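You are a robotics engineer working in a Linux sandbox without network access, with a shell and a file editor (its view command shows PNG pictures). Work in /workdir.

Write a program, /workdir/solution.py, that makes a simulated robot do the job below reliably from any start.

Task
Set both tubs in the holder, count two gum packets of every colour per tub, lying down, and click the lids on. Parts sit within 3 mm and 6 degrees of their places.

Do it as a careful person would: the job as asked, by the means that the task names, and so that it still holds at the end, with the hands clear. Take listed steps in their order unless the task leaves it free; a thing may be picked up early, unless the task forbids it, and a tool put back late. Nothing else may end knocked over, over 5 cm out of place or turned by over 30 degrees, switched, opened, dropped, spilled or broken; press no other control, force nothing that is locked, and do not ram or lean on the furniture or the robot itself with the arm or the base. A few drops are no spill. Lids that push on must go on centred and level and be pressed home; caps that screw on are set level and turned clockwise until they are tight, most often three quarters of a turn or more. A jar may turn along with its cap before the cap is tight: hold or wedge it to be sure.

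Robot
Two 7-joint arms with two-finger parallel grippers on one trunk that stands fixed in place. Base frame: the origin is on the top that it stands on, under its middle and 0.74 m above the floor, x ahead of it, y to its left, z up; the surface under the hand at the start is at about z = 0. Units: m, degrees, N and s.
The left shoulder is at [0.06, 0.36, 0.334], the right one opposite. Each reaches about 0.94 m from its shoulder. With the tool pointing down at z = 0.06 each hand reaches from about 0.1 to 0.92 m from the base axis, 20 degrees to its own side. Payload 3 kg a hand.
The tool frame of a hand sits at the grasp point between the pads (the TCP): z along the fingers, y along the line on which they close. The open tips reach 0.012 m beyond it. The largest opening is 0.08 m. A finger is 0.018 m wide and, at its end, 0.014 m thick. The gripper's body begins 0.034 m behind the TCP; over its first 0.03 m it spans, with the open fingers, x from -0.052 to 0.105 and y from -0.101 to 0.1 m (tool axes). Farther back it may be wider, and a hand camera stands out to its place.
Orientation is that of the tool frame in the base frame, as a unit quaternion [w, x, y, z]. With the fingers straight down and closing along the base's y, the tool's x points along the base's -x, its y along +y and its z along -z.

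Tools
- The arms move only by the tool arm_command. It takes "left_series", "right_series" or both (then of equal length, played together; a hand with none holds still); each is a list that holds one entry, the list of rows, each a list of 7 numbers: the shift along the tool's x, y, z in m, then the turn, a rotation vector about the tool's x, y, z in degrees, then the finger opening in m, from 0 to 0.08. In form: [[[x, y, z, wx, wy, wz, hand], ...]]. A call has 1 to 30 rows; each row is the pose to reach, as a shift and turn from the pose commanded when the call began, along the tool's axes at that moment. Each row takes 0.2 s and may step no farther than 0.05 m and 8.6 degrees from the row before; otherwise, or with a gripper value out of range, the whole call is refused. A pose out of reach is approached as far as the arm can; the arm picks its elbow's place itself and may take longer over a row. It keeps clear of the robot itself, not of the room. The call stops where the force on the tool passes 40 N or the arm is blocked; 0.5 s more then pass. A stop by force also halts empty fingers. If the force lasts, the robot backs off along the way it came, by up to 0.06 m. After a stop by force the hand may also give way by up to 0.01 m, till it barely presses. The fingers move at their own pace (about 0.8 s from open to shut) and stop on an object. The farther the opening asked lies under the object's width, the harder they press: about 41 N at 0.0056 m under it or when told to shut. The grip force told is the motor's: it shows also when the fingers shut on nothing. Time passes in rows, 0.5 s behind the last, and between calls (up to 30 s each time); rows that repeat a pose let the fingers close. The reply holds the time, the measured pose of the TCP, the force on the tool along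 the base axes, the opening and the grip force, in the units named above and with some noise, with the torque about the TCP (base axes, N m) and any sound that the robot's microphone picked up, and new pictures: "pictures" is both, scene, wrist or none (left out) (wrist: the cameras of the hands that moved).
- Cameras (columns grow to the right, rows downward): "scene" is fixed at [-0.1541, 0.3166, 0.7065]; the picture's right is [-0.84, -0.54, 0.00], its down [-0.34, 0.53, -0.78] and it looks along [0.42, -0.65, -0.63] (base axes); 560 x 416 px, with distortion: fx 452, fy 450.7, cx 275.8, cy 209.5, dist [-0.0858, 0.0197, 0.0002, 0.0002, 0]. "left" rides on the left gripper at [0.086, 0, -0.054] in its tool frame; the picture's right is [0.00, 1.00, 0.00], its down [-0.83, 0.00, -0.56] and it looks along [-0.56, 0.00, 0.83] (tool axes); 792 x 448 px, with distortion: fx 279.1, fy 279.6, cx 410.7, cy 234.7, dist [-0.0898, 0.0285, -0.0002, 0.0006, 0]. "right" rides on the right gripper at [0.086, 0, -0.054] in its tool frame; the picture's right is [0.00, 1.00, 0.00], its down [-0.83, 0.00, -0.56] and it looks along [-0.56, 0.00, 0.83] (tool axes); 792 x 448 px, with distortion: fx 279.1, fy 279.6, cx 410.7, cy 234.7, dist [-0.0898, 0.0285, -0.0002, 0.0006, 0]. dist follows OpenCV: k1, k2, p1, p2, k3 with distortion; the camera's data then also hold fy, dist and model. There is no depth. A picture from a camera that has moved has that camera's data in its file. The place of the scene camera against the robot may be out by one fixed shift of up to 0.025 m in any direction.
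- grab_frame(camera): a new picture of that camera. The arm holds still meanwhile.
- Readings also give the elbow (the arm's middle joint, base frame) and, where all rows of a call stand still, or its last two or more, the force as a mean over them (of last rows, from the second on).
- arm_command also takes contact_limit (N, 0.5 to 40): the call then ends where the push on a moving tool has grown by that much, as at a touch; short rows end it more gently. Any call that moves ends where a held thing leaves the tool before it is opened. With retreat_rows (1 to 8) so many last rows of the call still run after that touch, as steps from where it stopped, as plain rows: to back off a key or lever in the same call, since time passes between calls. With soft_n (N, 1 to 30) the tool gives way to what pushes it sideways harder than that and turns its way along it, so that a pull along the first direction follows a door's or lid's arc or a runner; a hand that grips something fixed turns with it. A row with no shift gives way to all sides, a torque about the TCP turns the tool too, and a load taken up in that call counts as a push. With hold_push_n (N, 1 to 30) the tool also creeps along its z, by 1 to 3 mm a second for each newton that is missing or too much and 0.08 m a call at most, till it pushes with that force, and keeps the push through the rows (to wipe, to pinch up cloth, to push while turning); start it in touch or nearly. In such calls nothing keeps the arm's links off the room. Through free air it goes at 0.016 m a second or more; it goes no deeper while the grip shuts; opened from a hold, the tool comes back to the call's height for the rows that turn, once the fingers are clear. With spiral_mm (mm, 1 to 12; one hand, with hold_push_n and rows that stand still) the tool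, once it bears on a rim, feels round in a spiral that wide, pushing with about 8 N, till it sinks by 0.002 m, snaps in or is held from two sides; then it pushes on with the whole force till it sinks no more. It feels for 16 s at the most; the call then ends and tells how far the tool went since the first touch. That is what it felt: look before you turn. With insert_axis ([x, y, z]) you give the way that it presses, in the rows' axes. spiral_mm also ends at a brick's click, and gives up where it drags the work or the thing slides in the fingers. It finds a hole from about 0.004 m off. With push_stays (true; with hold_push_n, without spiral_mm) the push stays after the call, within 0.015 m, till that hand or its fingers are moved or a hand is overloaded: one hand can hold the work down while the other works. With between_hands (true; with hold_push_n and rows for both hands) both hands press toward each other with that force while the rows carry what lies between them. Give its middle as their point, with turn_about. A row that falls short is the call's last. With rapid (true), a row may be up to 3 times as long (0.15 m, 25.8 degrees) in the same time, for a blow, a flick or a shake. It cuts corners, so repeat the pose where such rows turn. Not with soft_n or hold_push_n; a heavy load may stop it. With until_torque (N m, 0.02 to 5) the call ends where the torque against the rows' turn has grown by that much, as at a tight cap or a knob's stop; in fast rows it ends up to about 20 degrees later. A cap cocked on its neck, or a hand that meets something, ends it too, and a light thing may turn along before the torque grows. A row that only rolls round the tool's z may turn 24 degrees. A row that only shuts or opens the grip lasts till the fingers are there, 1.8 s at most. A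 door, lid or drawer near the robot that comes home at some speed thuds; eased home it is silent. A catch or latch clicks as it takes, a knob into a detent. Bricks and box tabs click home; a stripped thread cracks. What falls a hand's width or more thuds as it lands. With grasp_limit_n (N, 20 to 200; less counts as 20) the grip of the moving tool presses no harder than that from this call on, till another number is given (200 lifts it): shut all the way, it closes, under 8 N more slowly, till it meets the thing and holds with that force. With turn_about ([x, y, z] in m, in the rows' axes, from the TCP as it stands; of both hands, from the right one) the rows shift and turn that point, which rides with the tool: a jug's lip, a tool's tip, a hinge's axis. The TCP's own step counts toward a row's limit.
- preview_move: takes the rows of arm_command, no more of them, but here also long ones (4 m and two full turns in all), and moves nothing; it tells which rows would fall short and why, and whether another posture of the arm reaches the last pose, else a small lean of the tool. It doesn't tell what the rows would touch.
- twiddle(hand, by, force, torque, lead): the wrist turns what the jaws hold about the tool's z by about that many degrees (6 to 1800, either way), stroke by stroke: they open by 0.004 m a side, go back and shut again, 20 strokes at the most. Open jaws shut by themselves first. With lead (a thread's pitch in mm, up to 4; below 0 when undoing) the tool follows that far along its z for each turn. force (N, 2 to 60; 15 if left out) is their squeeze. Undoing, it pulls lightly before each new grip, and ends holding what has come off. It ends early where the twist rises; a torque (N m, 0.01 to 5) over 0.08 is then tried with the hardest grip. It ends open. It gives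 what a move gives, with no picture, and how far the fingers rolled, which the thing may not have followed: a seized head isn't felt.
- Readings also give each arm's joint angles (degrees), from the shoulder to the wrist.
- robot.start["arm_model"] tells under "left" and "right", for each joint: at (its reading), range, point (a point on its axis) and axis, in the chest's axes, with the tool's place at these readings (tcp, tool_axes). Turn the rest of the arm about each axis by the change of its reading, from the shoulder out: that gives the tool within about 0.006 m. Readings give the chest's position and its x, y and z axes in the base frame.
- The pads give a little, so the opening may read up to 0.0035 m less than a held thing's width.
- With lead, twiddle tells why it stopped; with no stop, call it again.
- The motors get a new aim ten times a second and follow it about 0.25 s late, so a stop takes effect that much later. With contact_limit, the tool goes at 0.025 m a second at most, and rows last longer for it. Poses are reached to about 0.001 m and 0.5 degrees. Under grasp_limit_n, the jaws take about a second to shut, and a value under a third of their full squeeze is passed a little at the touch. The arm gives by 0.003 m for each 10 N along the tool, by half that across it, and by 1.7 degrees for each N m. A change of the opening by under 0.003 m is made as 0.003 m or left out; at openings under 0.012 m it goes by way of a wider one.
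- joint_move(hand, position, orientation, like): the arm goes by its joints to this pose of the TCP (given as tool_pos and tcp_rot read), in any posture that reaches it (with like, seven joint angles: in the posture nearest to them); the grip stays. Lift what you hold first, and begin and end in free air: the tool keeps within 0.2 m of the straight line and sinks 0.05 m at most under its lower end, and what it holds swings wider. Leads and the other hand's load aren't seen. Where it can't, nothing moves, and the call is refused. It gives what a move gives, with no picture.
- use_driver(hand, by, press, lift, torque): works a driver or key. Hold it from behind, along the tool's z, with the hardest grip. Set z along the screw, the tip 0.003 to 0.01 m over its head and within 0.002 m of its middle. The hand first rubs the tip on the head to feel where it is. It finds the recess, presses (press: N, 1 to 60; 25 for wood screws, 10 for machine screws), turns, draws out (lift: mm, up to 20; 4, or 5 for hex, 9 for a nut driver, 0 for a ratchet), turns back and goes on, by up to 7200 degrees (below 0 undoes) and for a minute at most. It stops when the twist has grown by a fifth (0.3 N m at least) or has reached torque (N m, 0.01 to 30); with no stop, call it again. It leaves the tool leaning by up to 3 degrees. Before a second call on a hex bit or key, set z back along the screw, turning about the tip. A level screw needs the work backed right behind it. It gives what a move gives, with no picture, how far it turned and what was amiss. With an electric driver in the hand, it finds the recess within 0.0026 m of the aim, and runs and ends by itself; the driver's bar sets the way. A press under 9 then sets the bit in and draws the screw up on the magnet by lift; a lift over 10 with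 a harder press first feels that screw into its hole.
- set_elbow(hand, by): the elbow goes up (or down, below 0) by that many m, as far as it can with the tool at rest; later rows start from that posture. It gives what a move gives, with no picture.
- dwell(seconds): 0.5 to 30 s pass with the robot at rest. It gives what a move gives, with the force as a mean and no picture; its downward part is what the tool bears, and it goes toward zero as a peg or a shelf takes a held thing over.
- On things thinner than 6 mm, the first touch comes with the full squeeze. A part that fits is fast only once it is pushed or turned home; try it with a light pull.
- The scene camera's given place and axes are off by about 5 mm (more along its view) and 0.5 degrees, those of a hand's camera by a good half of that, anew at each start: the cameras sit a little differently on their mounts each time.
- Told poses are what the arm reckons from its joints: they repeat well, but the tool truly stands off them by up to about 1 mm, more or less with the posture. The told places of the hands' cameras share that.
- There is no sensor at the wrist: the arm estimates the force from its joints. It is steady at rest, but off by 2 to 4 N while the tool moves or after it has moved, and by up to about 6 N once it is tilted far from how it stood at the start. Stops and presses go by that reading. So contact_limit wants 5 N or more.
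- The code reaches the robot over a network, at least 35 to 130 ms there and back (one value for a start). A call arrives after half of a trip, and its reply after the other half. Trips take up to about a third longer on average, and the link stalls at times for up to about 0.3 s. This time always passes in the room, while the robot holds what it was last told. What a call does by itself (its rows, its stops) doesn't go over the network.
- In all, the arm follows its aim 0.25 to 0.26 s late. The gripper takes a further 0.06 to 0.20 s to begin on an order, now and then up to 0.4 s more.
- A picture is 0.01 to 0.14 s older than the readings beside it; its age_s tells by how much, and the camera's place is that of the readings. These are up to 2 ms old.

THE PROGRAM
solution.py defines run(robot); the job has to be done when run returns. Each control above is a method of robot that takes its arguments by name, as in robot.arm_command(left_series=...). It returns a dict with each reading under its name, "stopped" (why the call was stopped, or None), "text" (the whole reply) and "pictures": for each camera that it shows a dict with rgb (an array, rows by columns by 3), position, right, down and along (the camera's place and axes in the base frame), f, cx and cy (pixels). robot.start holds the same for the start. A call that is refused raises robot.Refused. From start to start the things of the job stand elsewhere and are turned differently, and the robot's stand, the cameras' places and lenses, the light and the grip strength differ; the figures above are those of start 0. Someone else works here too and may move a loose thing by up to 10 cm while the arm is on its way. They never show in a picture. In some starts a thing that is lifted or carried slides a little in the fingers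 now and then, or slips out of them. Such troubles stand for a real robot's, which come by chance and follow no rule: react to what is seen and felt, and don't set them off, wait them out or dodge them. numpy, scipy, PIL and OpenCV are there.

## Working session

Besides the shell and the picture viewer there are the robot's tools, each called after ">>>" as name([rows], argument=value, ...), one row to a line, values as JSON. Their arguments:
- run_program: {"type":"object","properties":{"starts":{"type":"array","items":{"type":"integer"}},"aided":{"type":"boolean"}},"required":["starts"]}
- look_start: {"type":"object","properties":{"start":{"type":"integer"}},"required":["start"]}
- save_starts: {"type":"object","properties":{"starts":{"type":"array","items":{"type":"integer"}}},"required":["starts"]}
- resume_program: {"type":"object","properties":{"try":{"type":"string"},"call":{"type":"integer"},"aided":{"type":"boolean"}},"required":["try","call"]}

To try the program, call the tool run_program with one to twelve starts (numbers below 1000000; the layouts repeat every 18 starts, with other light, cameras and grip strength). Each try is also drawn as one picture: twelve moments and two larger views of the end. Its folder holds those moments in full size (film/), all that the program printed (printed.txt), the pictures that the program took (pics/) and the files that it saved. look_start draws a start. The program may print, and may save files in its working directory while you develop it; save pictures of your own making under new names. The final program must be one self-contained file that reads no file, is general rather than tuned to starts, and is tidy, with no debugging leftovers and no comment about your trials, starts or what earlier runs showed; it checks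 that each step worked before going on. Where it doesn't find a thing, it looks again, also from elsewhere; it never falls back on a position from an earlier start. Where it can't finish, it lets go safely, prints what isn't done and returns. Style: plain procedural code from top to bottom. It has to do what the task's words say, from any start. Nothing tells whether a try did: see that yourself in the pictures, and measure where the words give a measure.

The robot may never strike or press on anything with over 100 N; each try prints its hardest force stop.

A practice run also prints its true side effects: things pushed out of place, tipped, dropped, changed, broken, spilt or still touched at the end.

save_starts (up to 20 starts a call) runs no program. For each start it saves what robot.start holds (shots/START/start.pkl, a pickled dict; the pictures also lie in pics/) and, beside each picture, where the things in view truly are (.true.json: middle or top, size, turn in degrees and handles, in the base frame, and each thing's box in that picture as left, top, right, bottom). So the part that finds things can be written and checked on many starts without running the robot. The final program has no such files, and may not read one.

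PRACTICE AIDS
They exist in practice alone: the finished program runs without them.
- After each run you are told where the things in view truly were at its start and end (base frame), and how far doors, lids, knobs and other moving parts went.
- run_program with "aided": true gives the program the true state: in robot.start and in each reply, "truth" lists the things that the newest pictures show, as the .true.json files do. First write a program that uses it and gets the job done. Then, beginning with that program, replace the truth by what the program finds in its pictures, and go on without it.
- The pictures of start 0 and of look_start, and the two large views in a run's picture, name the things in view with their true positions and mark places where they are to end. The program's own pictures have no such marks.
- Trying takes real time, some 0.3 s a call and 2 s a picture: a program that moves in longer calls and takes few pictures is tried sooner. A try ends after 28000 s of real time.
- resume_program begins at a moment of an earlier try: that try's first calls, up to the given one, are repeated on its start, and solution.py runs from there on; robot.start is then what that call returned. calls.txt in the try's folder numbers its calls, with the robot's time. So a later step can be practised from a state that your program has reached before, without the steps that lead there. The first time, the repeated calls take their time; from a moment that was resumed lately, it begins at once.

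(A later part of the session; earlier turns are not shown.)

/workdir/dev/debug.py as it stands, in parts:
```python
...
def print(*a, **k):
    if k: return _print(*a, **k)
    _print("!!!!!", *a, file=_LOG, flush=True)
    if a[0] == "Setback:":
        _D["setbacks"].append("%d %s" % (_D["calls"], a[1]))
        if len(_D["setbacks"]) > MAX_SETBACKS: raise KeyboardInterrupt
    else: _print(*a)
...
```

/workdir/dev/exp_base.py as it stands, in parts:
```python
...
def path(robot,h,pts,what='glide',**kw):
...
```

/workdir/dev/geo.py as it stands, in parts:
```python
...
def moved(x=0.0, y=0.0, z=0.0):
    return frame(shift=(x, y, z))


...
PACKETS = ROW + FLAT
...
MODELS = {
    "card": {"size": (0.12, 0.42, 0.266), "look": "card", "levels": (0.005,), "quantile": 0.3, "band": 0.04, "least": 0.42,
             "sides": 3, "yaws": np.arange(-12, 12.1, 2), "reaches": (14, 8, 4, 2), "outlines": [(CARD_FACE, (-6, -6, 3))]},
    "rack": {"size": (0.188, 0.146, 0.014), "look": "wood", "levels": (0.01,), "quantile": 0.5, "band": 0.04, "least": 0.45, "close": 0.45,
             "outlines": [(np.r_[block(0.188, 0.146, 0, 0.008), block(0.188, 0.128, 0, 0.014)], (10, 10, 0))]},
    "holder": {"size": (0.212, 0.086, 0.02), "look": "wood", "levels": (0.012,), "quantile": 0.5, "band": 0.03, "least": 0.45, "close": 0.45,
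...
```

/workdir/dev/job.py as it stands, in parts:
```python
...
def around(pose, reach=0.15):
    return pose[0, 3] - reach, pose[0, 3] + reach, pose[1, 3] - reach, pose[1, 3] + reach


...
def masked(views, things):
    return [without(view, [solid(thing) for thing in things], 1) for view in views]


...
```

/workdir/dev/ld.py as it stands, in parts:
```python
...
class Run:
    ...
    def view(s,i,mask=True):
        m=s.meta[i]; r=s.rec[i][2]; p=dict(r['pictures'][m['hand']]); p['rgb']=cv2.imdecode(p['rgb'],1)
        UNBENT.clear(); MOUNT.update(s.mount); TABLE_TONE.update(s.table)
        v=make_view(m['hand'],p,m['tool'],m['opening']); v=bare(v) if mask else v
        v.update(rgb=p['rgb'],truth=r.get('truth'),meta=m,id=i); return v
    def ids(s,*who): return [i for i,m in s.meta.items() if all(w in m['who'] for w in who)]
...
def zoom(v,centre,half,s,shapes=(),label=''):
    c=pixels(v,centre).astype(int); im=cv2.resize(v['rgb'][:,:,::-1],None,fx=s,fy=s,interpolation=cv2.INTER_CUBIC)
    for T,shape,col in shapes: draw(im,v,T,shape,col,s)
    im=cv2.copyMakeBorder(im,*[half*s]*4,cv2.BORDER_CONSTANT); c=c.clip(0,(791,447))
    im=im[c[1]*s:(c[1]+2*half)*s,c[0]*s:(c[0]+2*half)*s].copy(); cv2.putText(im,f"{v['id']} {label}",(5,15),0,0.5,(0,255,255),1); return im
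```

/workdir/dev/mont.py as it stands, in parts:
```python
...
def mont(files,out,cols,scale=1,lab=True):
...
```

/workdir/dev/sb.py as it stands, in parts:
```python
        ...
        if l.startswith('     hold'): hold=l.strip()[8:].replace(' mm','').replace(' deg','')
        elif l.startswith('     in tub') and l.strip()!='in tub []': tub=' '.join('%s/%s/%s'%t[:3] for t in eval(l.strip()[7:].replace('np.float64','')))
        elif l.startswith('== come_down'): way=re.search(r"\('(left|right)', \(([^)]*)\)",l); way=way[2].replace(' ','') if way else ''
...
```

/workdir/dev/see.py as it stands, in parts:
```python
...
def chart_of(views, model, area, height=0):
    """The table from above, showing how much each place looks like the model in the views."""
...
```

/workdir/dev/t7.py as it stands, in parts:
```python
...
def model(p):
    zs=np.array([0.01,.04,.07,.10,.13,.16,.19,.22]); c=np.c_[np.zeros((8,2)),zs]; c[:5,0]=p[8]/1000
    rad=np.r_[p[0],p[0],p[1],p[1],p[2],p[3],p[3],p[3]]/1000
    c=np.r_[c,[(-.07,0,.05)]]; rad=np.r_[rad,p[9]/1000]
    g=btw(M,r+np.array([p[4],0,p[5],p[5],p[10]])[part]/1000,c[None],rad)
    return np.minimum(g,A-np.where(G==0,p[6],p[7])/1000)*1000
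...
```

```bash
cd /workdir && for r in runs/01[4-9]_start* runs/020_start*; do n=$(grep -nE "held thing left|(tub|lid) is not in the" $r/log.txt | head -1 | cut -d: -f1); if [ -n "$n" ] && grep -qE "(tub|lid) is not in the" $r/log.txt; then n=$(grep -nE "(tub|lid) is not in the" $r/log.txt | head -1 | cut -d: -f1); echo "--- $r"; sed -n "$((n-5)),$((n+1))p" $r/log.txt | sed -E 's/np.float64//g' | cut -c1-230; sed -n "$n,\$p" $r/log.txt | grep -E "refit (tub|lid)" | head -2 | cut -c1-200; fi; done
```

```text
--- runs/014_start112
82 t163 take<shift arm_c r [0.5548, 0.2399, 0.056] F [-0.2, -0.8, -0.7] op 0.0025 [57, 65, -11, 58, 12, 58, 108]   
83 t164 take<shift arm_c r [0.5548, 0.2395, 0.0682] F [-1.1, -0.4, -2.8] op 0.0025 [57, 63, -11, 58, 12, 59, 108]   
84 t166 rise<take arm_c r [0.5547, 0.2395, 0.1398] F [-1.7, -3.3, -2.2] op 0.0025 [58, 57, -12, 60, 11, 64, 108]   
85 t169 hop<travel joint r [0.455, 0.2592, 0.2335] F [0.9, 0.5, -2.4] op 0.0025 [55, 40, 3, 75, -2, 66, -23] like-off 2  
86 t171 hop<travel joint r [0.4614, 0.263, 0.2254] F [-1.4, -1.5, -1.7] op 0.0 [54, 42, 4, 72, -3, 67, -38] like-off 130 STOP stopped (right hand): the held thing left the tool; the commanded pose is now the measured one {'heard':
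!!!!! Setback: the tub is not in the right hand
===== recover
     refit tub True [0.75] (0.4150 0.2584 0.0000 y3.8) moved 2.6 err[-4.0 0.4 0.0 mm 0.8 deg tilt 0] 0.0s
     refit tub True [0.84] (0.4181 0.2590 0.0000 y3.5) moved 3.1 err[-0.9 1.0 0.0 mm 0.5 deg tilt 0] 0.0s
--- runs/016_start142
!!!!! Setback: a tub is not where it was
145 t341 let_go<run arm_c r [0.3454, -0.1349, 0.0865] F [-0.8, 0.6, 0.6] op 0.08 [34, 3, 4, 162, -1, 14, -190]   
146 t344 hop<travel joint r [0.3724, -0.5885, 0.2492] F [-1.2, 0.2, -0.4] op 0.08 [-47, -22, 11, 154, 8, 48, -111] like-off 3  
147 t348 hop<travel joint r [-0.0219, -0.8783, 0.2412] F [-1.1, -0.3, -0.5] op 0.08 [-144, 4, 44, 130, 4, 47, -10] like-off 6  
148 t349 let_go<run arm_c l [-0.0225, 0.8783, 0.2413] F [-1.2, 1.1, 0.4] op 0.08 [-148, 4, 47, 130, 3, 47, -10]   
!!!!! Not done: a tub is not in the holder; nothing is packed
--- runs/018_start148
473 t803 take<fetch arm_c l [0.5811, 0.384, 0.0195] F [0.5, -1.1, 1.2] op 0.0796 [-3, 31, 0, 130, 0, 19, -42]   
474 t805 shut<take arm_c l [0.5809, 0.384, 0.0199] F [0.2, -1.7, 2.1] op 0.0573 [-3, 31, 0, 131, 0, 18, -43]   
475 t806 take<fetch arm_c l [0.5806, 0.3841, 0.0317] F [-0.5, -2.1, 0.9] op 0.0573 [-3, 29, 0, 131, 0, 20, -43]   
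476 t808 rise<take arm_c l [0.5805, 0.3844, 0.1404] F [-0.9, -2.3, 0.4] op 0.0573 [-4, 13, 1, 133, 0, 33, -43]   
477 t809 hop<travel joint l [0.562, 0.3027, 0.168] F [-0.9, -0.9, 0.3] op 0.0137 [1, 8, 5, 136, -1, 36, -40] like-off 25 STOP stopped (left hand): the held thing left the tool; the commanded pose is now the measured one {'heard': 
!!!!! Setback: the lid is not in the left hand
===== close_tub
     refit lid True [1.0] (0.5767 0.3327 0.0000 y129.5) moved 0.3  0.0s
     refit lid True [0.88] (0.5776 0.3332 0.0000 y129.4) moved 1.0  0.0s
--- runs/020_start165
     refit tub True [0.77] (0.0632 0.1519 0.0000 y67.3) moved 0.9 err[1.2 0.9 0.0 mm 0.3 deg tilt 0] 0.0s
111 t233 take<fetch arm_c r [0.0671, 0.1613, 0.0524] F [0.1, -1.4, 0.7] op 0.08 [25, 53, 61, 126, -69, 48, 66]   
112 t235 shut<take arm_c r [0.0671, 0.1612, 0.0524] F [-0.1, -1.4, 0.7] op 0.0573 [25, 53, 61, 126, -69, 48, 66]   
113 t236 take<fetch arm_c r [0.067, 0.1611, 0.0639] F [0.3, 0.0, 0.3] op 0.0573 [24, 52, 63, 127, -68, 49, 65]   
114 t237 rise<take arm_c r [0.0672, 0.1607, 0.1404] F [-0.9, -0.2, 1.3] op 0.0161 [16, 46, 74, 129, -59, 54, 60]  STOP stopped in row 4 (right hand): the held thing left the tool; the commanded pose is now the measured one 
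!!!!! Setback: the tub is not in the right hand
115 t238 rise<keep_trying arm_c r [0.0674, 0.1604, 0.1496] F [0.5, -0.4, 0.8] op 0.0 [15, 45, 76, 129, -58, 54, 60]   
     refit tub False [0.3, 0.3, 0.23, 0.1, 0.1, 0.1, 0.19, 0.1, 0.14, 0.3] (0.0617 0.1689 0.0000 y66.5) moved 0.0 err[-1.3 0.9 0.0 mm 0.5 deg tilt 0] 0.2s
     refit tub False [0.4, 0.34, 0.23, 0.11, 0.17, 0.27, 0.31, 0.09, 0.1, 0.39, 0.25, 0.08, 0.11, 0.33] (0.0617 0.1689 0.0000 y66.5) moved 0.0 err[-1.3 0.9 0.0 mm 0.5 deg tilt 0] 0.3s
--- runs/020_start166
!!!!! Setback: the left hand was held up
122 t256 let_go<run arm_c r [-0.0225, -0.878, 0.2403] F [-0.3, 0.0, 0.0] op 0.0796 [-149, 4, 49, 130, 4, 47, -10]   {'head pan, tilt': '[-16.6, 61.1]', 'stops so far': '5, the hardest at 50 N'}
123 t258 let_go<run arm_c l [0.5695, 0.6244, 0.1386] F [-0.9, -2.2, 1.5] op 0.0796 [-6, 20, -20, 129, -14, 24, 82]   {'head pan, tilt': '[-16.6, 61.1]', 'stops so far': '5, the hardest at 50 N'}
124 t260 hop<travel joint l [0.4999, 0.6141, 0.1937] F [0.7, -0.2, -0.5] op 0.0796 [-29, 5, -1, 135, 0, 40, 36] like-off 1  {'head pan, tilt': '[-16.6, 61.1]', 'stops so far': '5, the hardest at 50 N'}
125 t264 hop<travel joint l [-0.0224, 0.8783, 0.2411] F [2.1, -0.4, -0.1] op 0.0796 [-143, 4, 43, 130, 4, 47, -10] like-off 7  {'head pan, tilt': '[-16.6, 61.1]', 'stops so far': '5, the hardest at 50 N'}
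!!!!! Not done: a tub is not in the holder; nothing is packed
--- runs/020_start167
     refit lid True [0.74] (0.3992 -0.4126 0.0000 y27.3) moved 0.8  0.0s
749 t1404 take<fetch arm_c r [0.3991, -0.4123, 0.02] F [0.0, 0.1, 2.8] op 0.0797 [-8, 17, -1, 163, 0, 0, -36]   {'head pan, tilt': '[-9.2, 68.8]'}
750 t1406 shut<take arm_c r [0.3989, -0.4123, 0.02] F [0.8, -0.6, 1.6] op 0.0573 [-8, 17, -1, 163, 0, 0, -36]   {'head pan, tilt': '[-9.2, 68.8]'}
751 t1407 take<fetch arm_c r [0.3988, -0.4121, 0.0319] F [0.9, -0.9, 2.1] op 0.0573 [-8, 14, -1, 164, 0, 2, -36]   {'head pan, tilt': '[-9.2, 68.8]'}
752 t1408 rise<take arm_c r [0.3983, -0.412, 0.1146] F [0.6, -1.6, 1.2] op 0.0009 [-7, -6, -2, 167, -1, 19, -35]  STOP stopped in row 5 (right hand): the held thing left the tool; the commanded pose is now the measured one {'head 
!!!!! Setback: the lid is not in the right hand
753 t1410 rise<keep_trying arm_c r [0.3981, -0.4118, 0.1501] F [0.3, -0.6, 2.3] op 0.0 [-7, -14, -2, 167, -1, 27, -35]   {'head pan, tilt': '[-9.2, 68.8]'}
     refit lid True [0.96] (0.3978 -0.4086 0.0000 y27.6) moved 0.2  0.0s
     refit lid True [1.0] (0.3975 -0.4091 0.0000 y27.4) moved 0.6  0.0s
--- runs/020_start171
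     hold 
     lid hold [ 1.6499  0.      0.      0.     -0.4881  0.    ] [0.83] 
668 t1267 close_tub<keep_trying arm_c l [0.3179, -0.0769, 0.1042] F [0.3, 0.2, 0.6] op 0.0454 [46, 17, 13, 136, -8, 28, -24]  STOP stopped in row 4 (left hand): the held thing left the tool; the commanded pose is now the measured 
!!!!! Setback: the left hand was held up
669 t1268 rise<keep_trying arm_c l [0.3177, -0.0762, 0.1499] F [0.3, 0.4, 0.6] op 0.0 [44, 11, 15, 136, -5, 34, -26]   
!!!!! Setback: the lid is not in the left hand
===== find_again
     refit lid True [0.98] (0.4701 -0.3117 0.0000 y9.0) moved 2.5  0.0s
     refit lid True [0.63] (0.4697 -0.3113 0.0000 y9.1) moved 0.6  0.0s
```

```bash
cd /workdir && cat > dev/t28.py <<'EOF'
exec(open('/workdir/dev/ld.py').read())
ims=[]
for name,k in (('021_start180',0),('021_start181',0),('021_start184',0),('021_start188',2)):
    R=Run(name); ids=R.ids('find_again')
    groups=[]
    for i in ids:
        if groups and i-groups[-1][-1]<7: groups[-1].append(i)
        else: groups.append([i])
    g=groups[k][:5]
    for i in g:
        v=R.view(i); t=[t for t in v['truth'] if 'tub' in t['name'] and t.get('tilt',0)>45]
        if t: ims.append(zoom(v,np.array(t[0]['centre']),75,2,label=name[-3:]))
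        else: ims.append(np.zeros((300,300,3),np.uint8))
    print(name,g,t)
mont(ims,'v/a.png',5)
EOF
OMP_NUM_THREADS=1 python3 dev/t28.py
```

```text
021_start180 [82, 84, 86, 88, 90] [{'name': 'clear gum tub', 'centre': [0.331, -0.189, 0.04], 'size': [0.078, 0.058, 0.066], 'yaw': 103.0, 'tilt': 90, 'foot_top_z': [0.0, 0.081]}]
021_start181 [77, 79, 81, 83, 85] [{'name': 'clear gum tub', 'centre': [0.499, 0.045, 0.029], 'size': [0.078, 0.058, 0.066], 'yaw': 115.0, 'tilt': 90, 'foot_top_z': [0.0, 0.058]}]
021_start184 [111, 113, 115, 117, 119] [{'name': 'clear gum tub', 'centre': [0.435, -0.02, 0.029], 'size': [0.078, 0.058, 0.066], 'yaw': 38.0, 'tilt': 90, 'foot_top_z': [0.0, 0.058]}]
021_start188 [138, 140, 142, 144, 146] [{'name': 'clear gum tub', 'centre': [0.315, -0.612, 0.036], 'size': [0.078, 0.058, 0.066], 'yaw': 1.0, 'tilt': 75, 'foot_top_z': [0.0, 0.072]}]
```

View /workdir/v/a.png

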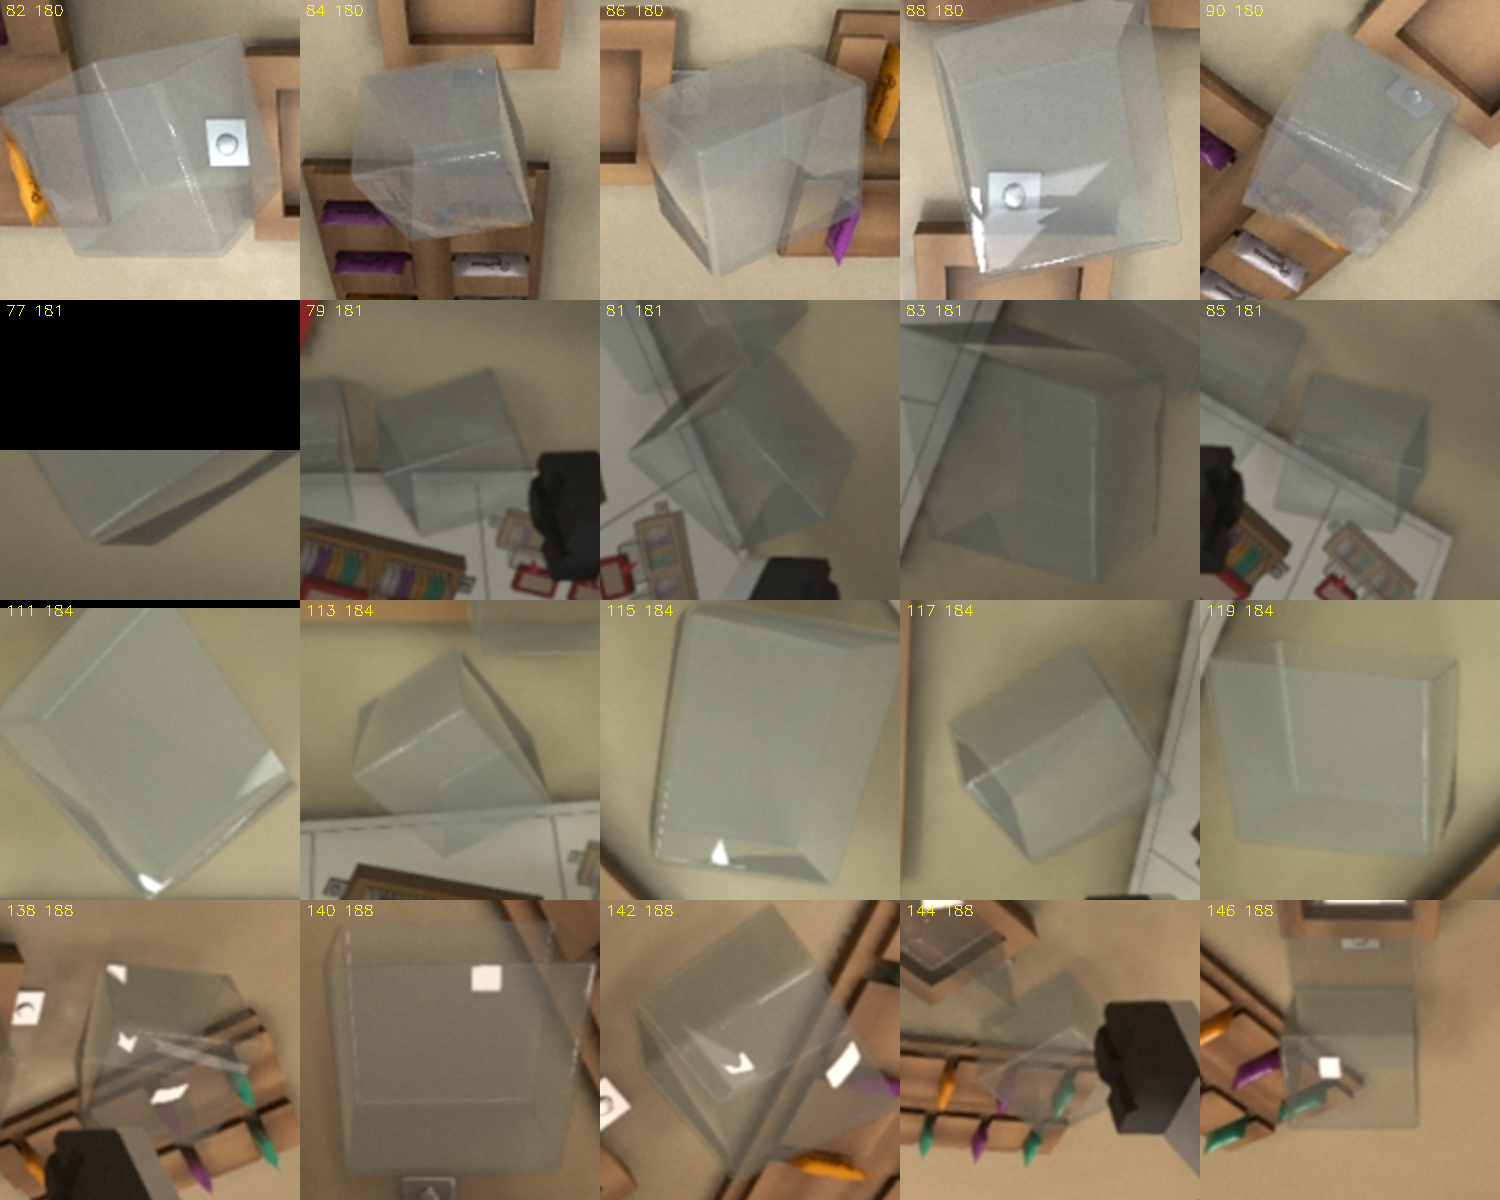

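```bash
cd /workdir && cat > dev/t29.py <<'EOF'
exec(open('/workdir/dev/ld.py').read())
ims=[]
for name,k,c in (('021_start185',0,(0.376,-0.088,0.01)),('021_start186',4,(0.351,-0.064,0.01)),('021_start187',2,(0.353,-0.275,0.01)),('021_start189',0,(0.432,-0.1,0.01)),('021_start190',2,(0.321,-0.18,0.06))):
    R=Run(name); ids=R.ids('find_again')
    groups=[]
    for i in ids:
        if groups and i-groups[-1][-1]<7: groups[-1].append(i)
        else: groups.append([i])
    print(name,[g[:2] for g in groups])
    g=groups[min(k,len(groups)-1)][:5]
    for i in g:
        v=R.view(i); ims.append(zoom(v,np.array(c),75,2,label=name[-3:]))
    print([t for t in v['truth'] if 'lid' in t['name']])
mont(ims,'v/a.png',5)
EOF
OMP_NUM_THREADS=1 python3 dev/t29.py
```

```text
021_start185 [[103, 105]]
[]
021_start186 [[69, 71], [126, 128], [151, 153], [176, 178], [216, 218]]
[]
021_start187 [[117, 123], [172, 174], [197, 199], [225, 227], [267, 269], [292, 294], [309, 311], [384, 386], [407, 409], [424, 426], [448, 450]]
[]
021_start189 [[103, 105], [149, 151], [176, 178], [206, 208], [276, 278]]
[]
021_start190 [[106, 108], [134, 136], [159, 161], [243, 245], [338, 340]]
[]
```

View /workdir/v/a.png

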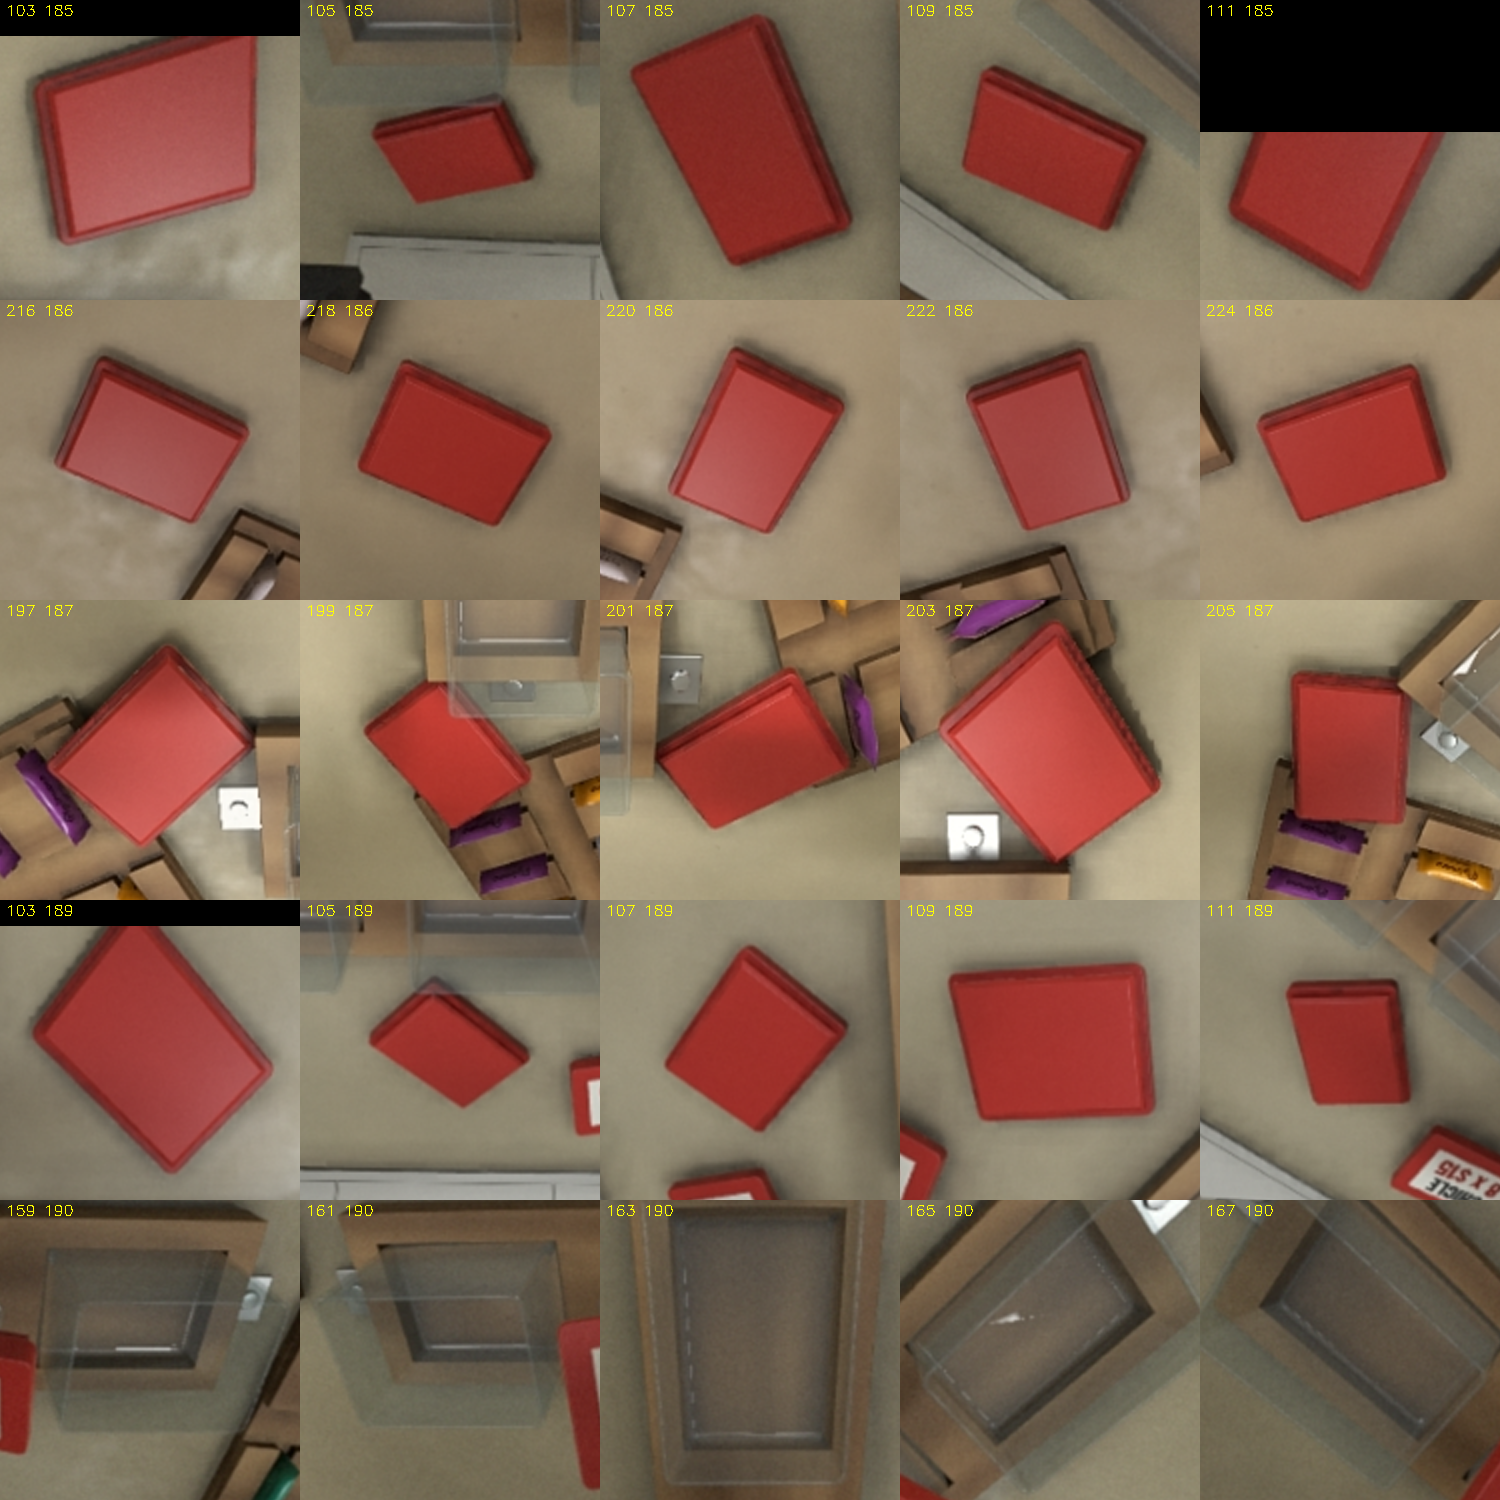

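```bash
cd /workdir && cat > dev/t29.py <<'EOF'
exec(open('/workdir/dev/ld.py').read())
R=Run('021_start190'); ims=[]
for i in (134,136,138,140,142,159,161,163,165,167):
    v=R.view(i); ims.append(zoom(v,np.array((0.321,-0.085,0.07)),100,1))
mont(ims,'v/a.png',5)
EOF
OMP_NUM_THREADS=1 python3 dev/t29.py; dev/lg 021_start190 128 220 | grep -vE "hop<|snap<" | cut -c1-170 | head -50
```

```text
129 t266 bring_over<put_lid r [0.3244, -0.0969, 0.1363] F [-0.5, 0.7, 0.4] op 0.0572 [31, -6, 14, 161, 3, 25, -48]   
== DROP lid back 0.012
130 t267 bring_over<put_lid r [0.3215, -0.0839, 0.1358] F [-0.6, -0.7, 0.0] op 0.0662 [32, -5, 15, 160, 3, 25, -46]   
131 t269 bring_over<put_lid r [0.3215, -0.084, 0.1358] F [-0.7, -0.8, 0.0] op 0.0 [32, -5, 15, 160, 3, 25, -46]   
     lies []
!!!!! Setback: the lid is not in the right hand
132 t270 rise<keep_trying r [0.3212, -0.0843, 0.1505] F [-0.6, -0.1, -1.4] op 0.0 [32, -8, 15, 160, 4, 28, -47]   
===== find_again
     refit lid True [0.93] (0.3224 -0.0940 0.0724 y86.7) moved 0.5  0.0s
== found lid (0.3224 -0.0940 0.0724 y86.7) tilt 1 0.84  3s
===== close_tub
== come_down ('lid', '(0.3224 -0.0940 0.0724 y86.7)', ('right', (0.08, 180, 0, 0, 0, 0.0), 0), (0.4), 'None')
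     refit lid True [0.99] (0.3231 -0.0940 0.0724 y86.6) moved 0.6  0.0s
147 t302 come_down<take r [0.3224, -0.0943, 0.1259] F [-0.7, -1.0, -0.1] op 0.0799 [37, -4, 9, 161, -1, 23, -40]   
     refit lid True [0.91] (0.3228 -0.0939 0.0724 y86.0) moved 0.3  0.0s
149 t306 take<fetch r [0.3227, -0.0933, 0.0925] F [0.2, -0.4, 1.5] op 0.0799 [37, 3, 8, 160, -3, 16, -38]   
150 t307 shut<take r [0.3227, -0.0933, 0.0926] F [0.3, -0.4, 1.6] op 0.0572 [37, 3, 8, 160, -3, 16, -38]   
151 t308 take<fetch r [0.3231, -0.0936, 0.1046] F [0.3, -1.4, 0.6] op 0.0572 [37, 1, 9, 161, -1, 19, -39]   
152 t310 rise<take r [0.3231, -0.0937, 0.1426] F [-0.4, -0.6, 0.3] op 0.0572 [37, -7, 9, 161, 2, 26, -42]   
154 t312 bring_over<put_lid r [0.3248, -0.1044, 0.1365] F [-0.9, 0.3, 0.4] op 0.0572 [30, -7, 16, 162, 4, 25, -49]   
== DROP lid back 0.016
155 t313 bring_over<put_lid r [0.321, -0.0867, 0.1365] F [-1.1, -0.6, 0.4] op 0.0662 [30, -6, 17, 160, 4, 25, -46]   
156 t315 bring_over<put_lid r [0.321, -0.0859, 0.1364] F [-1.5, -0.6, 0.4] op 0.0 [30, -6, 17, 160, 4, 25, -46]   
     lies []
!!!!! Setback: the lid is not in the right hand
157 t316 rise<keep_trying r [0.3208, -0.0863, 0.1505] F [-0.8, 0.2, -0.6] op 0.0 [31, -8, 17, 160, 5, 28, -47]   
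===== find_again
!!!!! Setback: a lid is lost
===== close_tub
== easing ('lid', '(0.5082 -0.0791 0.0000 y88.2)', ('right', (0.02, 80, 0, 0, -0.015, 0.0), 0), (1.2), '(0.4606 -0.0516 0.0000 y88.2)') 6s
== come_down ('lid', '(0.5082 -0.0791 0.0000 y88.2)', ('right', (0.02, 80, 0, 0, -0.015, 0.0), 0), (1.2), '(0.4606 -0.0516 0.0000 y88.2)')
     refit lid True [1.0] (0.5064 -0.0777 0.0000 y87.8) moved 2.3  0.0s
220 t469 come_down<shift r [0.5076, -0.0632, 0.0618] F [-1.0, -0.3, 0.3] op 0.0198 [30, 26, 3, 129, -4, 25, 49]   
```

View /workdir/v/a.png

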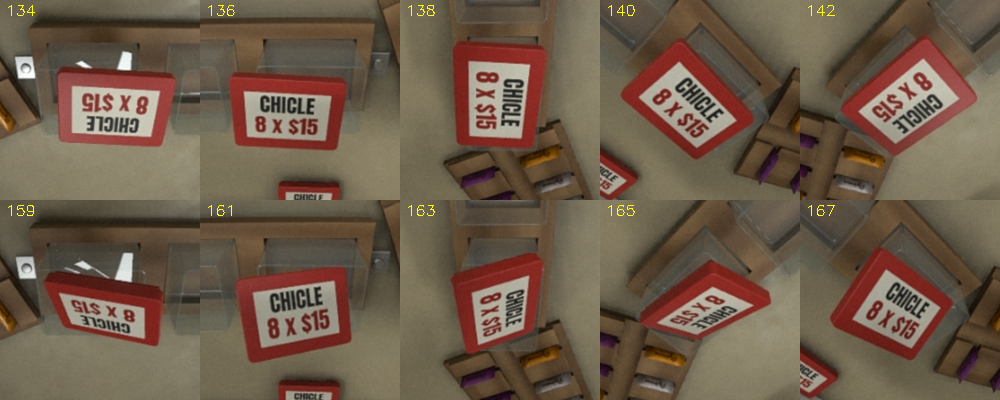

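```bash
cd /workdir && cp -r dev dev_bak_021 && cat > dev/t30.py <<'EOF'
exec(open('/workdir/dev/ld.py').read())
from scipy import ndimage
def middle_of(kind): return moved(z=MODELS[kind]["size"][2]/2)
def lumps(views, model, area):
    heights=np.arange(0.004,0.11,0.006)
    charts=[chart_of(views,{**model,"levels":(z,),"quantile":0.25},area) for z in heights]
    _,xs,ys,step=charts[0]
    size=model["size"][1] if model["size"][1]>0.03 else 0.02
    room=ndimage.gaussian_filter(np.array([c[0] for c in charts]),size/3/np.array([0.006,step,step]),mode="constant")
    found=[]
    while len(found)<3 and room.max()>0.03:
        k,i,j=np.unravel_index(room.argmax(),room.shape)
        found.append((np.array([xs[i],ys[j],heights[k]]),room[k,i,j]))
        room[:,np.hypot(*np.meshgrid(xs-xs[i],ys-ys[j],indexing="ij"))<model["size"][0]*0.7]=0
    return found
def groups_of(R):
    groups=[]
    for i in R.ids('find_again'):
        if 'confirm' in R.meta[i]['who'] or 'survey' in R.meta[i]['who']: continue
        if groups and i-groups[-1][-1]<7 and len(groups[-1])<5: groups[-1].append(i)
        else: groups.append([i])
    return groups
def cases(pattern):
    for d in sorted(glob.glob('/workdir/runs/'+pattern)):
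        if not os.path.exists(d+'/views.pkl'): continue
        R=Run(os.path.basename(d))
        for g in groups_of(R):
            things=R.meta[g[0]]['things']; lost=[t for t in things if t['pose'] is None]
            if not lost or lost[0]['kind']=='rack': continue
            yield R,g,lost[0]['kind'],[t for t in things if t['pose'] is not None]
def near_of(R,g):
    i=g[0]
    while i>0 and not (R.rec[i][0]=='arm_command' and not isinstance(R.rec[i][2],str) and not R.rec[i][2].get('pictures')): i-=1
    h='left' if 'left_series' in R.rec[i][1] else 'right'
    return moved(*R.rec[i][2][h+'_tool_pos'])
if __name__=='__main__' and sys.argv[0].endswith('t30.py'):
  for R,g,kind,things in cases(sys.argv[1]):
    views=[R.view(i) for i in g]; near=near_of(R,g)
    t=time.time(); L=lumps(masked(views,things),MODELS[kind],around(near,0.2))
    key='packet' if kind in PACKETS else kind
    tr=[t for v in views for t in v['truth'] or [] if t['name'].endswith(key)]
    out=[]
    for c,s in L:
        b=min(tr,key=lambda t:norm(c-t['centre'])) if tr else None
        out.append('%s %.2f %s'%(c.round(3),s,b and (np.round((c-b['centre'])*1000),b.get('tilt'))))
    print(R.dir[-3:],g[0],kind,'|'.join(out),'%.1fs'%(time.time()-t))
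EOF
OMP_NUM_THREADS=1 python3 dev/t30.py '021_start*' 2>&1 | sed 's/array//g' | cut -c1-220
```

```text
180 82 tub [ 0.331 -0.189  0.046] 0.88 (([0., 0., 6.]), 90)|[ 0.322 -0.243  0.058] 0.32 (([ -9., -54.,  18.]), 90)|[ 0.292 -0.15   0.04 ] 0.22 (([-39.,  39.,   0.]), 90) 0.2s
180 97 tub [ 0.333 -0.188  0.046] 0.87 (([2., 1., 6.]), 90)|[ 0.342 -0.134  0.076] 0.31 (([11., 55., 36.]), 90)|[ 0.288 -0.155  0.046] 0.25 (([-43.,  34.,   6.]), 90) 0.3s
180 112 tub [ 0.334 -0.187  0.046] 0.87 (([3., 2., 6.]), 90)|[ 0.325 -0.133  0.07 ] 0.29 (([-6., 56., 30.]), 90)|[ 0.313 -0.238  0.058] 0.24 (([-18., -49.,  18.]), 90) 0.3s
180 132 tub [ 0.387 -0.185  0.04 ] 0.87 (([ 4., -0.,  1.]), 90)|[ 0.345 -0.149  0.082] 0.35 (([-38.,  36.,  43.]), 90)|[ 0.345 -0.221  0.04 ] 0.27 (([-38., -36.,   1.]), 90) 0.3s
180 147 tub [ 0.384 -0.186  0.046] 0.88 (([ 1., -1.,  7.]), 90)|[ 0.336 -0.213  0.034] 0.31 (([-47., -28.,  -5.]), 90)|[ 0.363 -0.135  0.07 ] 0.29 (([-20.,  50.,  31.]), 90) 0.3s
180 162 tub [ 0.384 -0.185  0.046] 0.88 (([1., 0., 7.]), 90)|[ 0.336 -0.212  0.034] 0.32 (([-47., -27.,  -5.]), 90)|[ 0.411 -0.233  0.034] 0.25 (([ 28., -48.,  -5.]), 90) 0.3s
180 176 tub [ 0.384 -0.185  0.046] 0.88 (([1., 0., 7.]), 90)|[ 0.342 -0.221  0.04 ] 0.31 (([-41., -36.,   1.]), 90)|[ 0.411 -0.233  0.034] 0.25 (([ 28., -48.,  -5.]), 90) 0.3s
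181 77 tub [0.492 0.043 0.04 ] 0.85 (([-7., -2., 11.]), 90)|[0.519 0.091 0.028] 0.46 (([20., 46., -1.]), 90)|[ 0.483 -0.011  0.076] 0.42 (([-12.,  47.,  43.]), 0) 0.3s
181 136 tub [ 0.404 -0.243  0.058] 0.73 (([-2.,  2., 19.]), 90)|[ 0.431 -0.291  0.046] 0.27 (([ 25., -46.,   7.]), 90)|[0.464 0.039 0.034] 0.23 (([-35.,  -6.,   5.]), 90) 0.2s
181 204 tub [ 0.266 -0.196  0.034] 0.56 (([13.,  5.,  1.]), 0)|[ 0.212 -0.187  0.034] 0.28 (([-41.,  14.,   1.]), 0)|[0.461 0.047 0.028] 0.17 (([-38.,   2.,  -1.]), 90) 0.2s
181 232 tub [ 0.167 -0.214  0.04 ] 0.60 (([10.,  6., 11.]), 90)|[ 0.179 -0.16   0.082] 0.32 (([22., 60., 53.]), 90)|[ 0.287 -0.016  0.082] 0.21 (([-212.,  -61.,   53.]), 90) 0.2s
181 249 tub [ 0.157 -0.22   0.04 ] 0.78 (([ 0., -0., 11.]), 90)|[ 0.211 -0.229  0.046] 0.20 (([54., -9., 17.]), 90)|[ 0.148 -0.274  0.028] 0.17 (([ -9., -54.,  -1.]), 90) 0.2s
181 265 tub [ 0.157 -0.223  0.04 ] 0.79 (([ 0., -3., 11.]), 90)|[ 0.211 -0.232  0.04 ] 0.20 (([ 54., -12.,  11.]), 90)|[ 0.103 -0.214  0.034] 0.19 (([-54.,   6.,   5.]), 90) 0.2s
181 279 tub [ 0.157 -0.223  0.04 ] 0.79 (([ 0., -3., 11.]), 90)|[ 0.211 -0.232  0.04 ] 0.20 (([ 54., -12.,  11.]), 90)|[ 0.103 -0.214  0.034] 0.19 (([-54.,   6.,   5.]), 90) 0.2s
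182 86 tub [ 0.452 -0.071  0.04 ] 0.53 (([-4.,  6.,  7.]), 0)|[ 0.461 -0.125  0.028] 0.23 (([  5., -48.,  -5.]), 0)|[ 0.404 -0.044  0.064] 0.12 (([-52.,  33.,  31.]), 0) 0.2s
183 147 lid [0.329 0.139 0.094] 0.07 None 0.2s
183 193 lid [0.449 0.149 0.016] 0.10 None|[0.422 0.197 0.016] 0.10 None|[0.479 0.197 0.016] 0.04 None 0.2s
183 218 lid [0.434 0.138 0.016] 0.10 None|[0.488 0.129 0.016] 0.08 None|[0.443 0.192 0.016] 0.05 None 0.2s
183 242 lid [0.431 0.165 0.016] 0.10 None|[0.422 0.111 0.016] 0.09 None|[0.476 0.132 0.016] 0.03 None 0.2s
183 278 lid [ 0.366 -0.013  0.082] 0.08 None|[0.357 0.041 0.088] 0.06 None 0.2s
183 303 lid [0.399 0.037 0.016] 0.08 None|[ 0.372 -0.011  0.028] 0.07 None|[ 0.426 -0.02   0.016] 0.04 None 0.2s
184 111 tub [ 0.433 -0.021  0.04 ] 0.84 (([-2., -1., 11.]), 90)|[ 0.487 -0.012  0.034] 0.25 (([52.,  8.,  5.]), 90)|[0.442 0.033 0.034] 0.20 (([ 7., 53.,  5.]), 90) 0.2s
184 133 tub [ 0.455 -0.023  0.04 ] 0.45 (([-1.,  4.,  7.]), 0)|[ 0.401 -0.032  0.034] 0.17 (([-55.,  -5.,   1.]), 0)|[ 0.494 -0.062  0.028] 0.15 (([ 38., -35.,  -5.]), 0) 0.2s
184 157 tub [ 0.336 -0.09   0.076] 0.36 (([ 20., -10.,  24.]), 15)|[ 0.315 -0.039  0.088] 0.16 (([-1., 41., 36.]), 15)|[ 0.327 -0.144  0.046] 0.15 (([ 11., -64.,  -6.]), 15) 0.2s
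185 103 lid [ 0.369 -0.08   0.022] 0.48 None|[ 0.408 -0.119  0.01 ] 0.11 None|[ 0.297 -0.068  0.094] 0.06 None 0.2s
186 69 tub [ 0.451 -0.198  0.04 ] 0.70 (([10.,  9.,  7.]), 0)|[ 0.403 -0.225  0.04 ] 0.29 (([-38., -18.,   7.]), 0)|[ 0.277 -0.234  0.07 ] 0.23 (([-164.,  -27.,   37.]), 0) 0.2s
186 126 lid [ 0.367 -0.159  0.016] 0.11 None|[ 0.376 -0.105  0.016] 0.09 None|[ 0.322 -0.126  0.016] 0.05 None 0.2s
186 151 lid [ 0.364 -0.193  0.016] 0.10 None|[ 0.304 -0.205  0.088] 0.09 None|[ 0.328 -0.151  0.016] 0.09 None 0.2s
186 176 lid [ 0.348 -0.085  0.022] 0.41 None|[ 0.321 -0.133  0.034] 0.04 None|[ 0.399 -0.064  0.016] 0.04 None 0.2s
186 216 lid [ 0.356 -0.055  0.022] 0.44 (([ 5.,  9., 14.]), 180)|[ 0.329 -0.103  0.016] 0.10 (([-22., -39.,   8.]), 180)|[ 0.287 -0.067  0.094] 0.06 (([-64.,  -3.,  86.]), 180) 0.2s
187 117 tub [ 0.451 -0.458  0.034] 0.60 (([2., 4., 1.]), 0)|[ 0.472 -0.509  0.028] 0.24 (([ 23., -47.,  -5.]), 0)|[ 0.412 -0.419  0.04 ] 0.15 (([-37.,  43.,   7.]), 0) 0.3s
187 172 lid [ 0.428 -0.211  0.016] 0.12 None|[ 0.437 -0.157  0.016] 0.09 None|[ 0.383 -0.178  0.016] 0.04 None 0.2s
187 197 lid [ 0.352 -0.28   0.028] 0.57 None|[ 0.304 -0.307  0.088] 0.15 None|[ 0.406 -0.289  0.016] 0.09 None 0.2s
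187 225 lid [ 0.382 -0.55   0.016] 0.08 None|[ 0.361 -0.601  0.016] 0.05 None|[ 0.418 -0.592  0.016] 0.04 None 0.2s
187 267 lid [ 0.353 -0.277  0.022] 0.52 None|[ 0.299 -0.268  0.088] 0.12 None|[ 0.401 -0.304  0.016] 0.08 None 0.2s
187 292 lid [ 0.351 -0.272  0.028] 0.26 None|[ 0.399 -0.299  0.016] 0.05 None|[ 0.324 -0.224  0.064] 0.04 None 0.2s
187 309 lid [ 0.36  -0.293  0.034] 0.63 None|[ 0.351 -0.347  0.082] 0.13 None|[ 0.369 -0.239  0.016] 0.11 None 0.1s
187 384 lid [ 0.353 -0.277  0.022] 0.52 None|[ 0.299 -0.268  0.088] 0.11 None|[ 0.401 -0.304  0.016] 0.08 None 0.2s
187 407 lid [ 0.352 -0.274  0.028] 0.26 None|[ 0.4   -0.301  0.016] 0.05 None|[ 0.325 -0.226  0.064] 0.04 None 0.2s
187 424 lid [ 0.361 -0.292  0.034] 0.63 None|[ 0.352 -0.346  0.082] 0.15 None|[ 0.313 -0.265  0.022] 0.10 None 0.1s
187 448 lid [ 0.449 -0.25   0.022] 0.43 None|[ 0.395 -0.259  0.016] 0.07 None|[ 0.503 -0.259  0.016] 0.06 None 0.2s
188 74 tub [ 0.365 -0.583  0.04 ] 0.65 (([0., 4., 7.]), 0)|[ 0.326 -0.544  0.034] 0.26 (([-39.,  43.,   1.]), 0)|[ 0.404 -0.622  0.028] 0.23 (([ 39., -35.,  -5.]), 0) 0.2s
188 98 tub [ 0.425 -0.499  0.04 ] 0.74 (([-1.,  2.,  7.]), 0)|[ 0.434 -0.553  0.028] 0.23 (([  8., -52.,  -5.]), 0)|[ 0.371 -0.508  0.082] 0.19 (([-55.,  -7.,  49.]), 0) 0.2s
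188 138 tub [ 0.32  -0.607  0.046] 0.83 (([ 5.,  5., 10.]), 75)|[ 0.329 -0.553  0.064] 0.26 (([14., 59., 28.]), 75)|[ 0.266 -0.598  0.034] 0.26 (([-49.,  14.,  -2.]), 75) 0.2s
188 155 tub [ 0.316 -0.608  0.04 ] 0.88 (([1., 4., 4.]), 75)|[ 0.325 -0.554  0.028] 0.31 (([10., 58., -8.]), 75)|[ 0.355 -0.648  0.028] 0.26 (([ 40., -35.,  -8.]), 75) 0.2s
189 103 lid [ 0.426 -0.104  0.022] 0.56 None|[ 0.465 -0.065  0.016] 0.11 None|[ 0.378 -0.131  0.028] 0.08 None 0.2s
189 149 lid [ 0.532 -0.008  0.076] 0.14 None|[0.481 0.025 0.016] 0.10 None|[ 0.481 -0.032  0.016] 0.09 None 0.2s
189 176 lid [ 0.433 -0.102  0.022] 0.45 None|[ 0.376 -0.105  0.094] 0.15 None|[ 0.481 -0.075  0.016] 0.07 None 0.2s
189 206 lid [ 0.461 -0.145  0.022] 0.50 None|[ 0.515 -0.136  0.016] 0.09 None|[ 0.434 -0.193  0.016] 0.06 None 0.2s
189 276 lid [ 0.466 -0.147  0.022] 0.47 None|[ 0.523 -0.147  0.094] 0.08 None|[ 0.418 -0.174  0.016] 0.08 None 0.2s
190 106 lid [ 0.484 -0.077  0.016] 0.12 None|[ 0.511 -0.125  0.016] 0.05 None|[ 0.511 -0.029  0.016] 0.04 None 0.2s
190 134 lid [ 0.328 -0.119  0.094] 0.11 None|[ 0.349 -0.068  0.088] 0.06 None|[ 0.292 -0.077  0.094] 0.03 None 0.2s
190 159 lid [ 0.328 -0.115  0.094] 0.11 None|[ 0.349 -0.064  0.094] 0.07 None|[ 0.274 -0.124  0.07 ] 0.03 None 0.2s
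190 243 lid [ 0.346 -0.1    0.088] 0.14 None|[ 0.424 -0.085  0.016] 0.10 None|[ 0.433 -0.031  0.016] 0.09 None 0.2s
190 338 lid [ 0.321 -0.119  0.088] 0.12 None|[ 0.342 -0.068  0.094] 0.07 None|[ 0.228 -0.041  0.016] 0.07 None 0.2s
191 78 tub [ 0.327 -0.078  0.082] 0.33 (([ 6.,  3., 41.]), 0)|[ 0.288 -0.039  0.064] 0.18 (([-33.,  42.,  23.]), 0)|[ 0.279 -0.105  0.064] 0.11 (([-42., -24.,  23.]), 0) 0.2s
191 102 tub [0.375 0.202 0.07 ] 0.56 (([-12., -49.,  41.]), 90)|[ 0.495 -0.065  0.088] 0.21 (([301., -36.,  55.]), 0)|[0.327 0.175 0.088] 0.20 (([-60., -76.,  59.]), 90) 0.2s
191 128 tub [ 0.377 -0.081  0.058] 0.81 (([-10.,  -3.,  17.]), 116)|[ 0.425 -0.108  0.034] 0.30 (([ 38., -30.,  -7.]), 116)|[ 0.323 -0.09   0.082] 0.30 (([-64., -12.,  41.]), 116) 0.2s
191 143 tub [ 0.382 -0.078  0.058] 0.83 (([-5., -0., 17.]), 116)|[ 0.43  -0.105  0.04 ] 0.25 (([ 43., -27.,  -1.]), 116)|[ 0.391 -0.024  0.04 ] 0.23 (([ 4., 54., -1.]), 116) 0.2s
191 158 tub [ 0.386 -0.081  0.052] 0.82 (([-1., -3., 11.]), 116)|[ 0.338 -0.054  0.076] 0.26 (([-49.,  24.,  35.]), 116)|[ 0.395 -0.027  0.046] 0.23 (([ 8., 51.,  5.]), 116) 0.2s
191 179 tub [0.407 0.266 0.04 ] 0.76 (([1., 2., 7.]), 0)|[0.368 0.227 0.046] 0.21 (([-38., -37.,  13.]), 0)|[0.416 0.32  0.04 ] 0.17 (([10., 56.,  7.]), 0) 0.2s
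191 203 tub [0.276 0.027 0.064] 0.72 (([-11.,   6.,  15.]), 90)|[0.267 0.081 0.034] 0.28 (([-20.,  60., -15.]), 90)|[ 0.285 -0.027  0.07 ] 0.25 (([ -2., -48.,  21.]), 90) 0.2s
```

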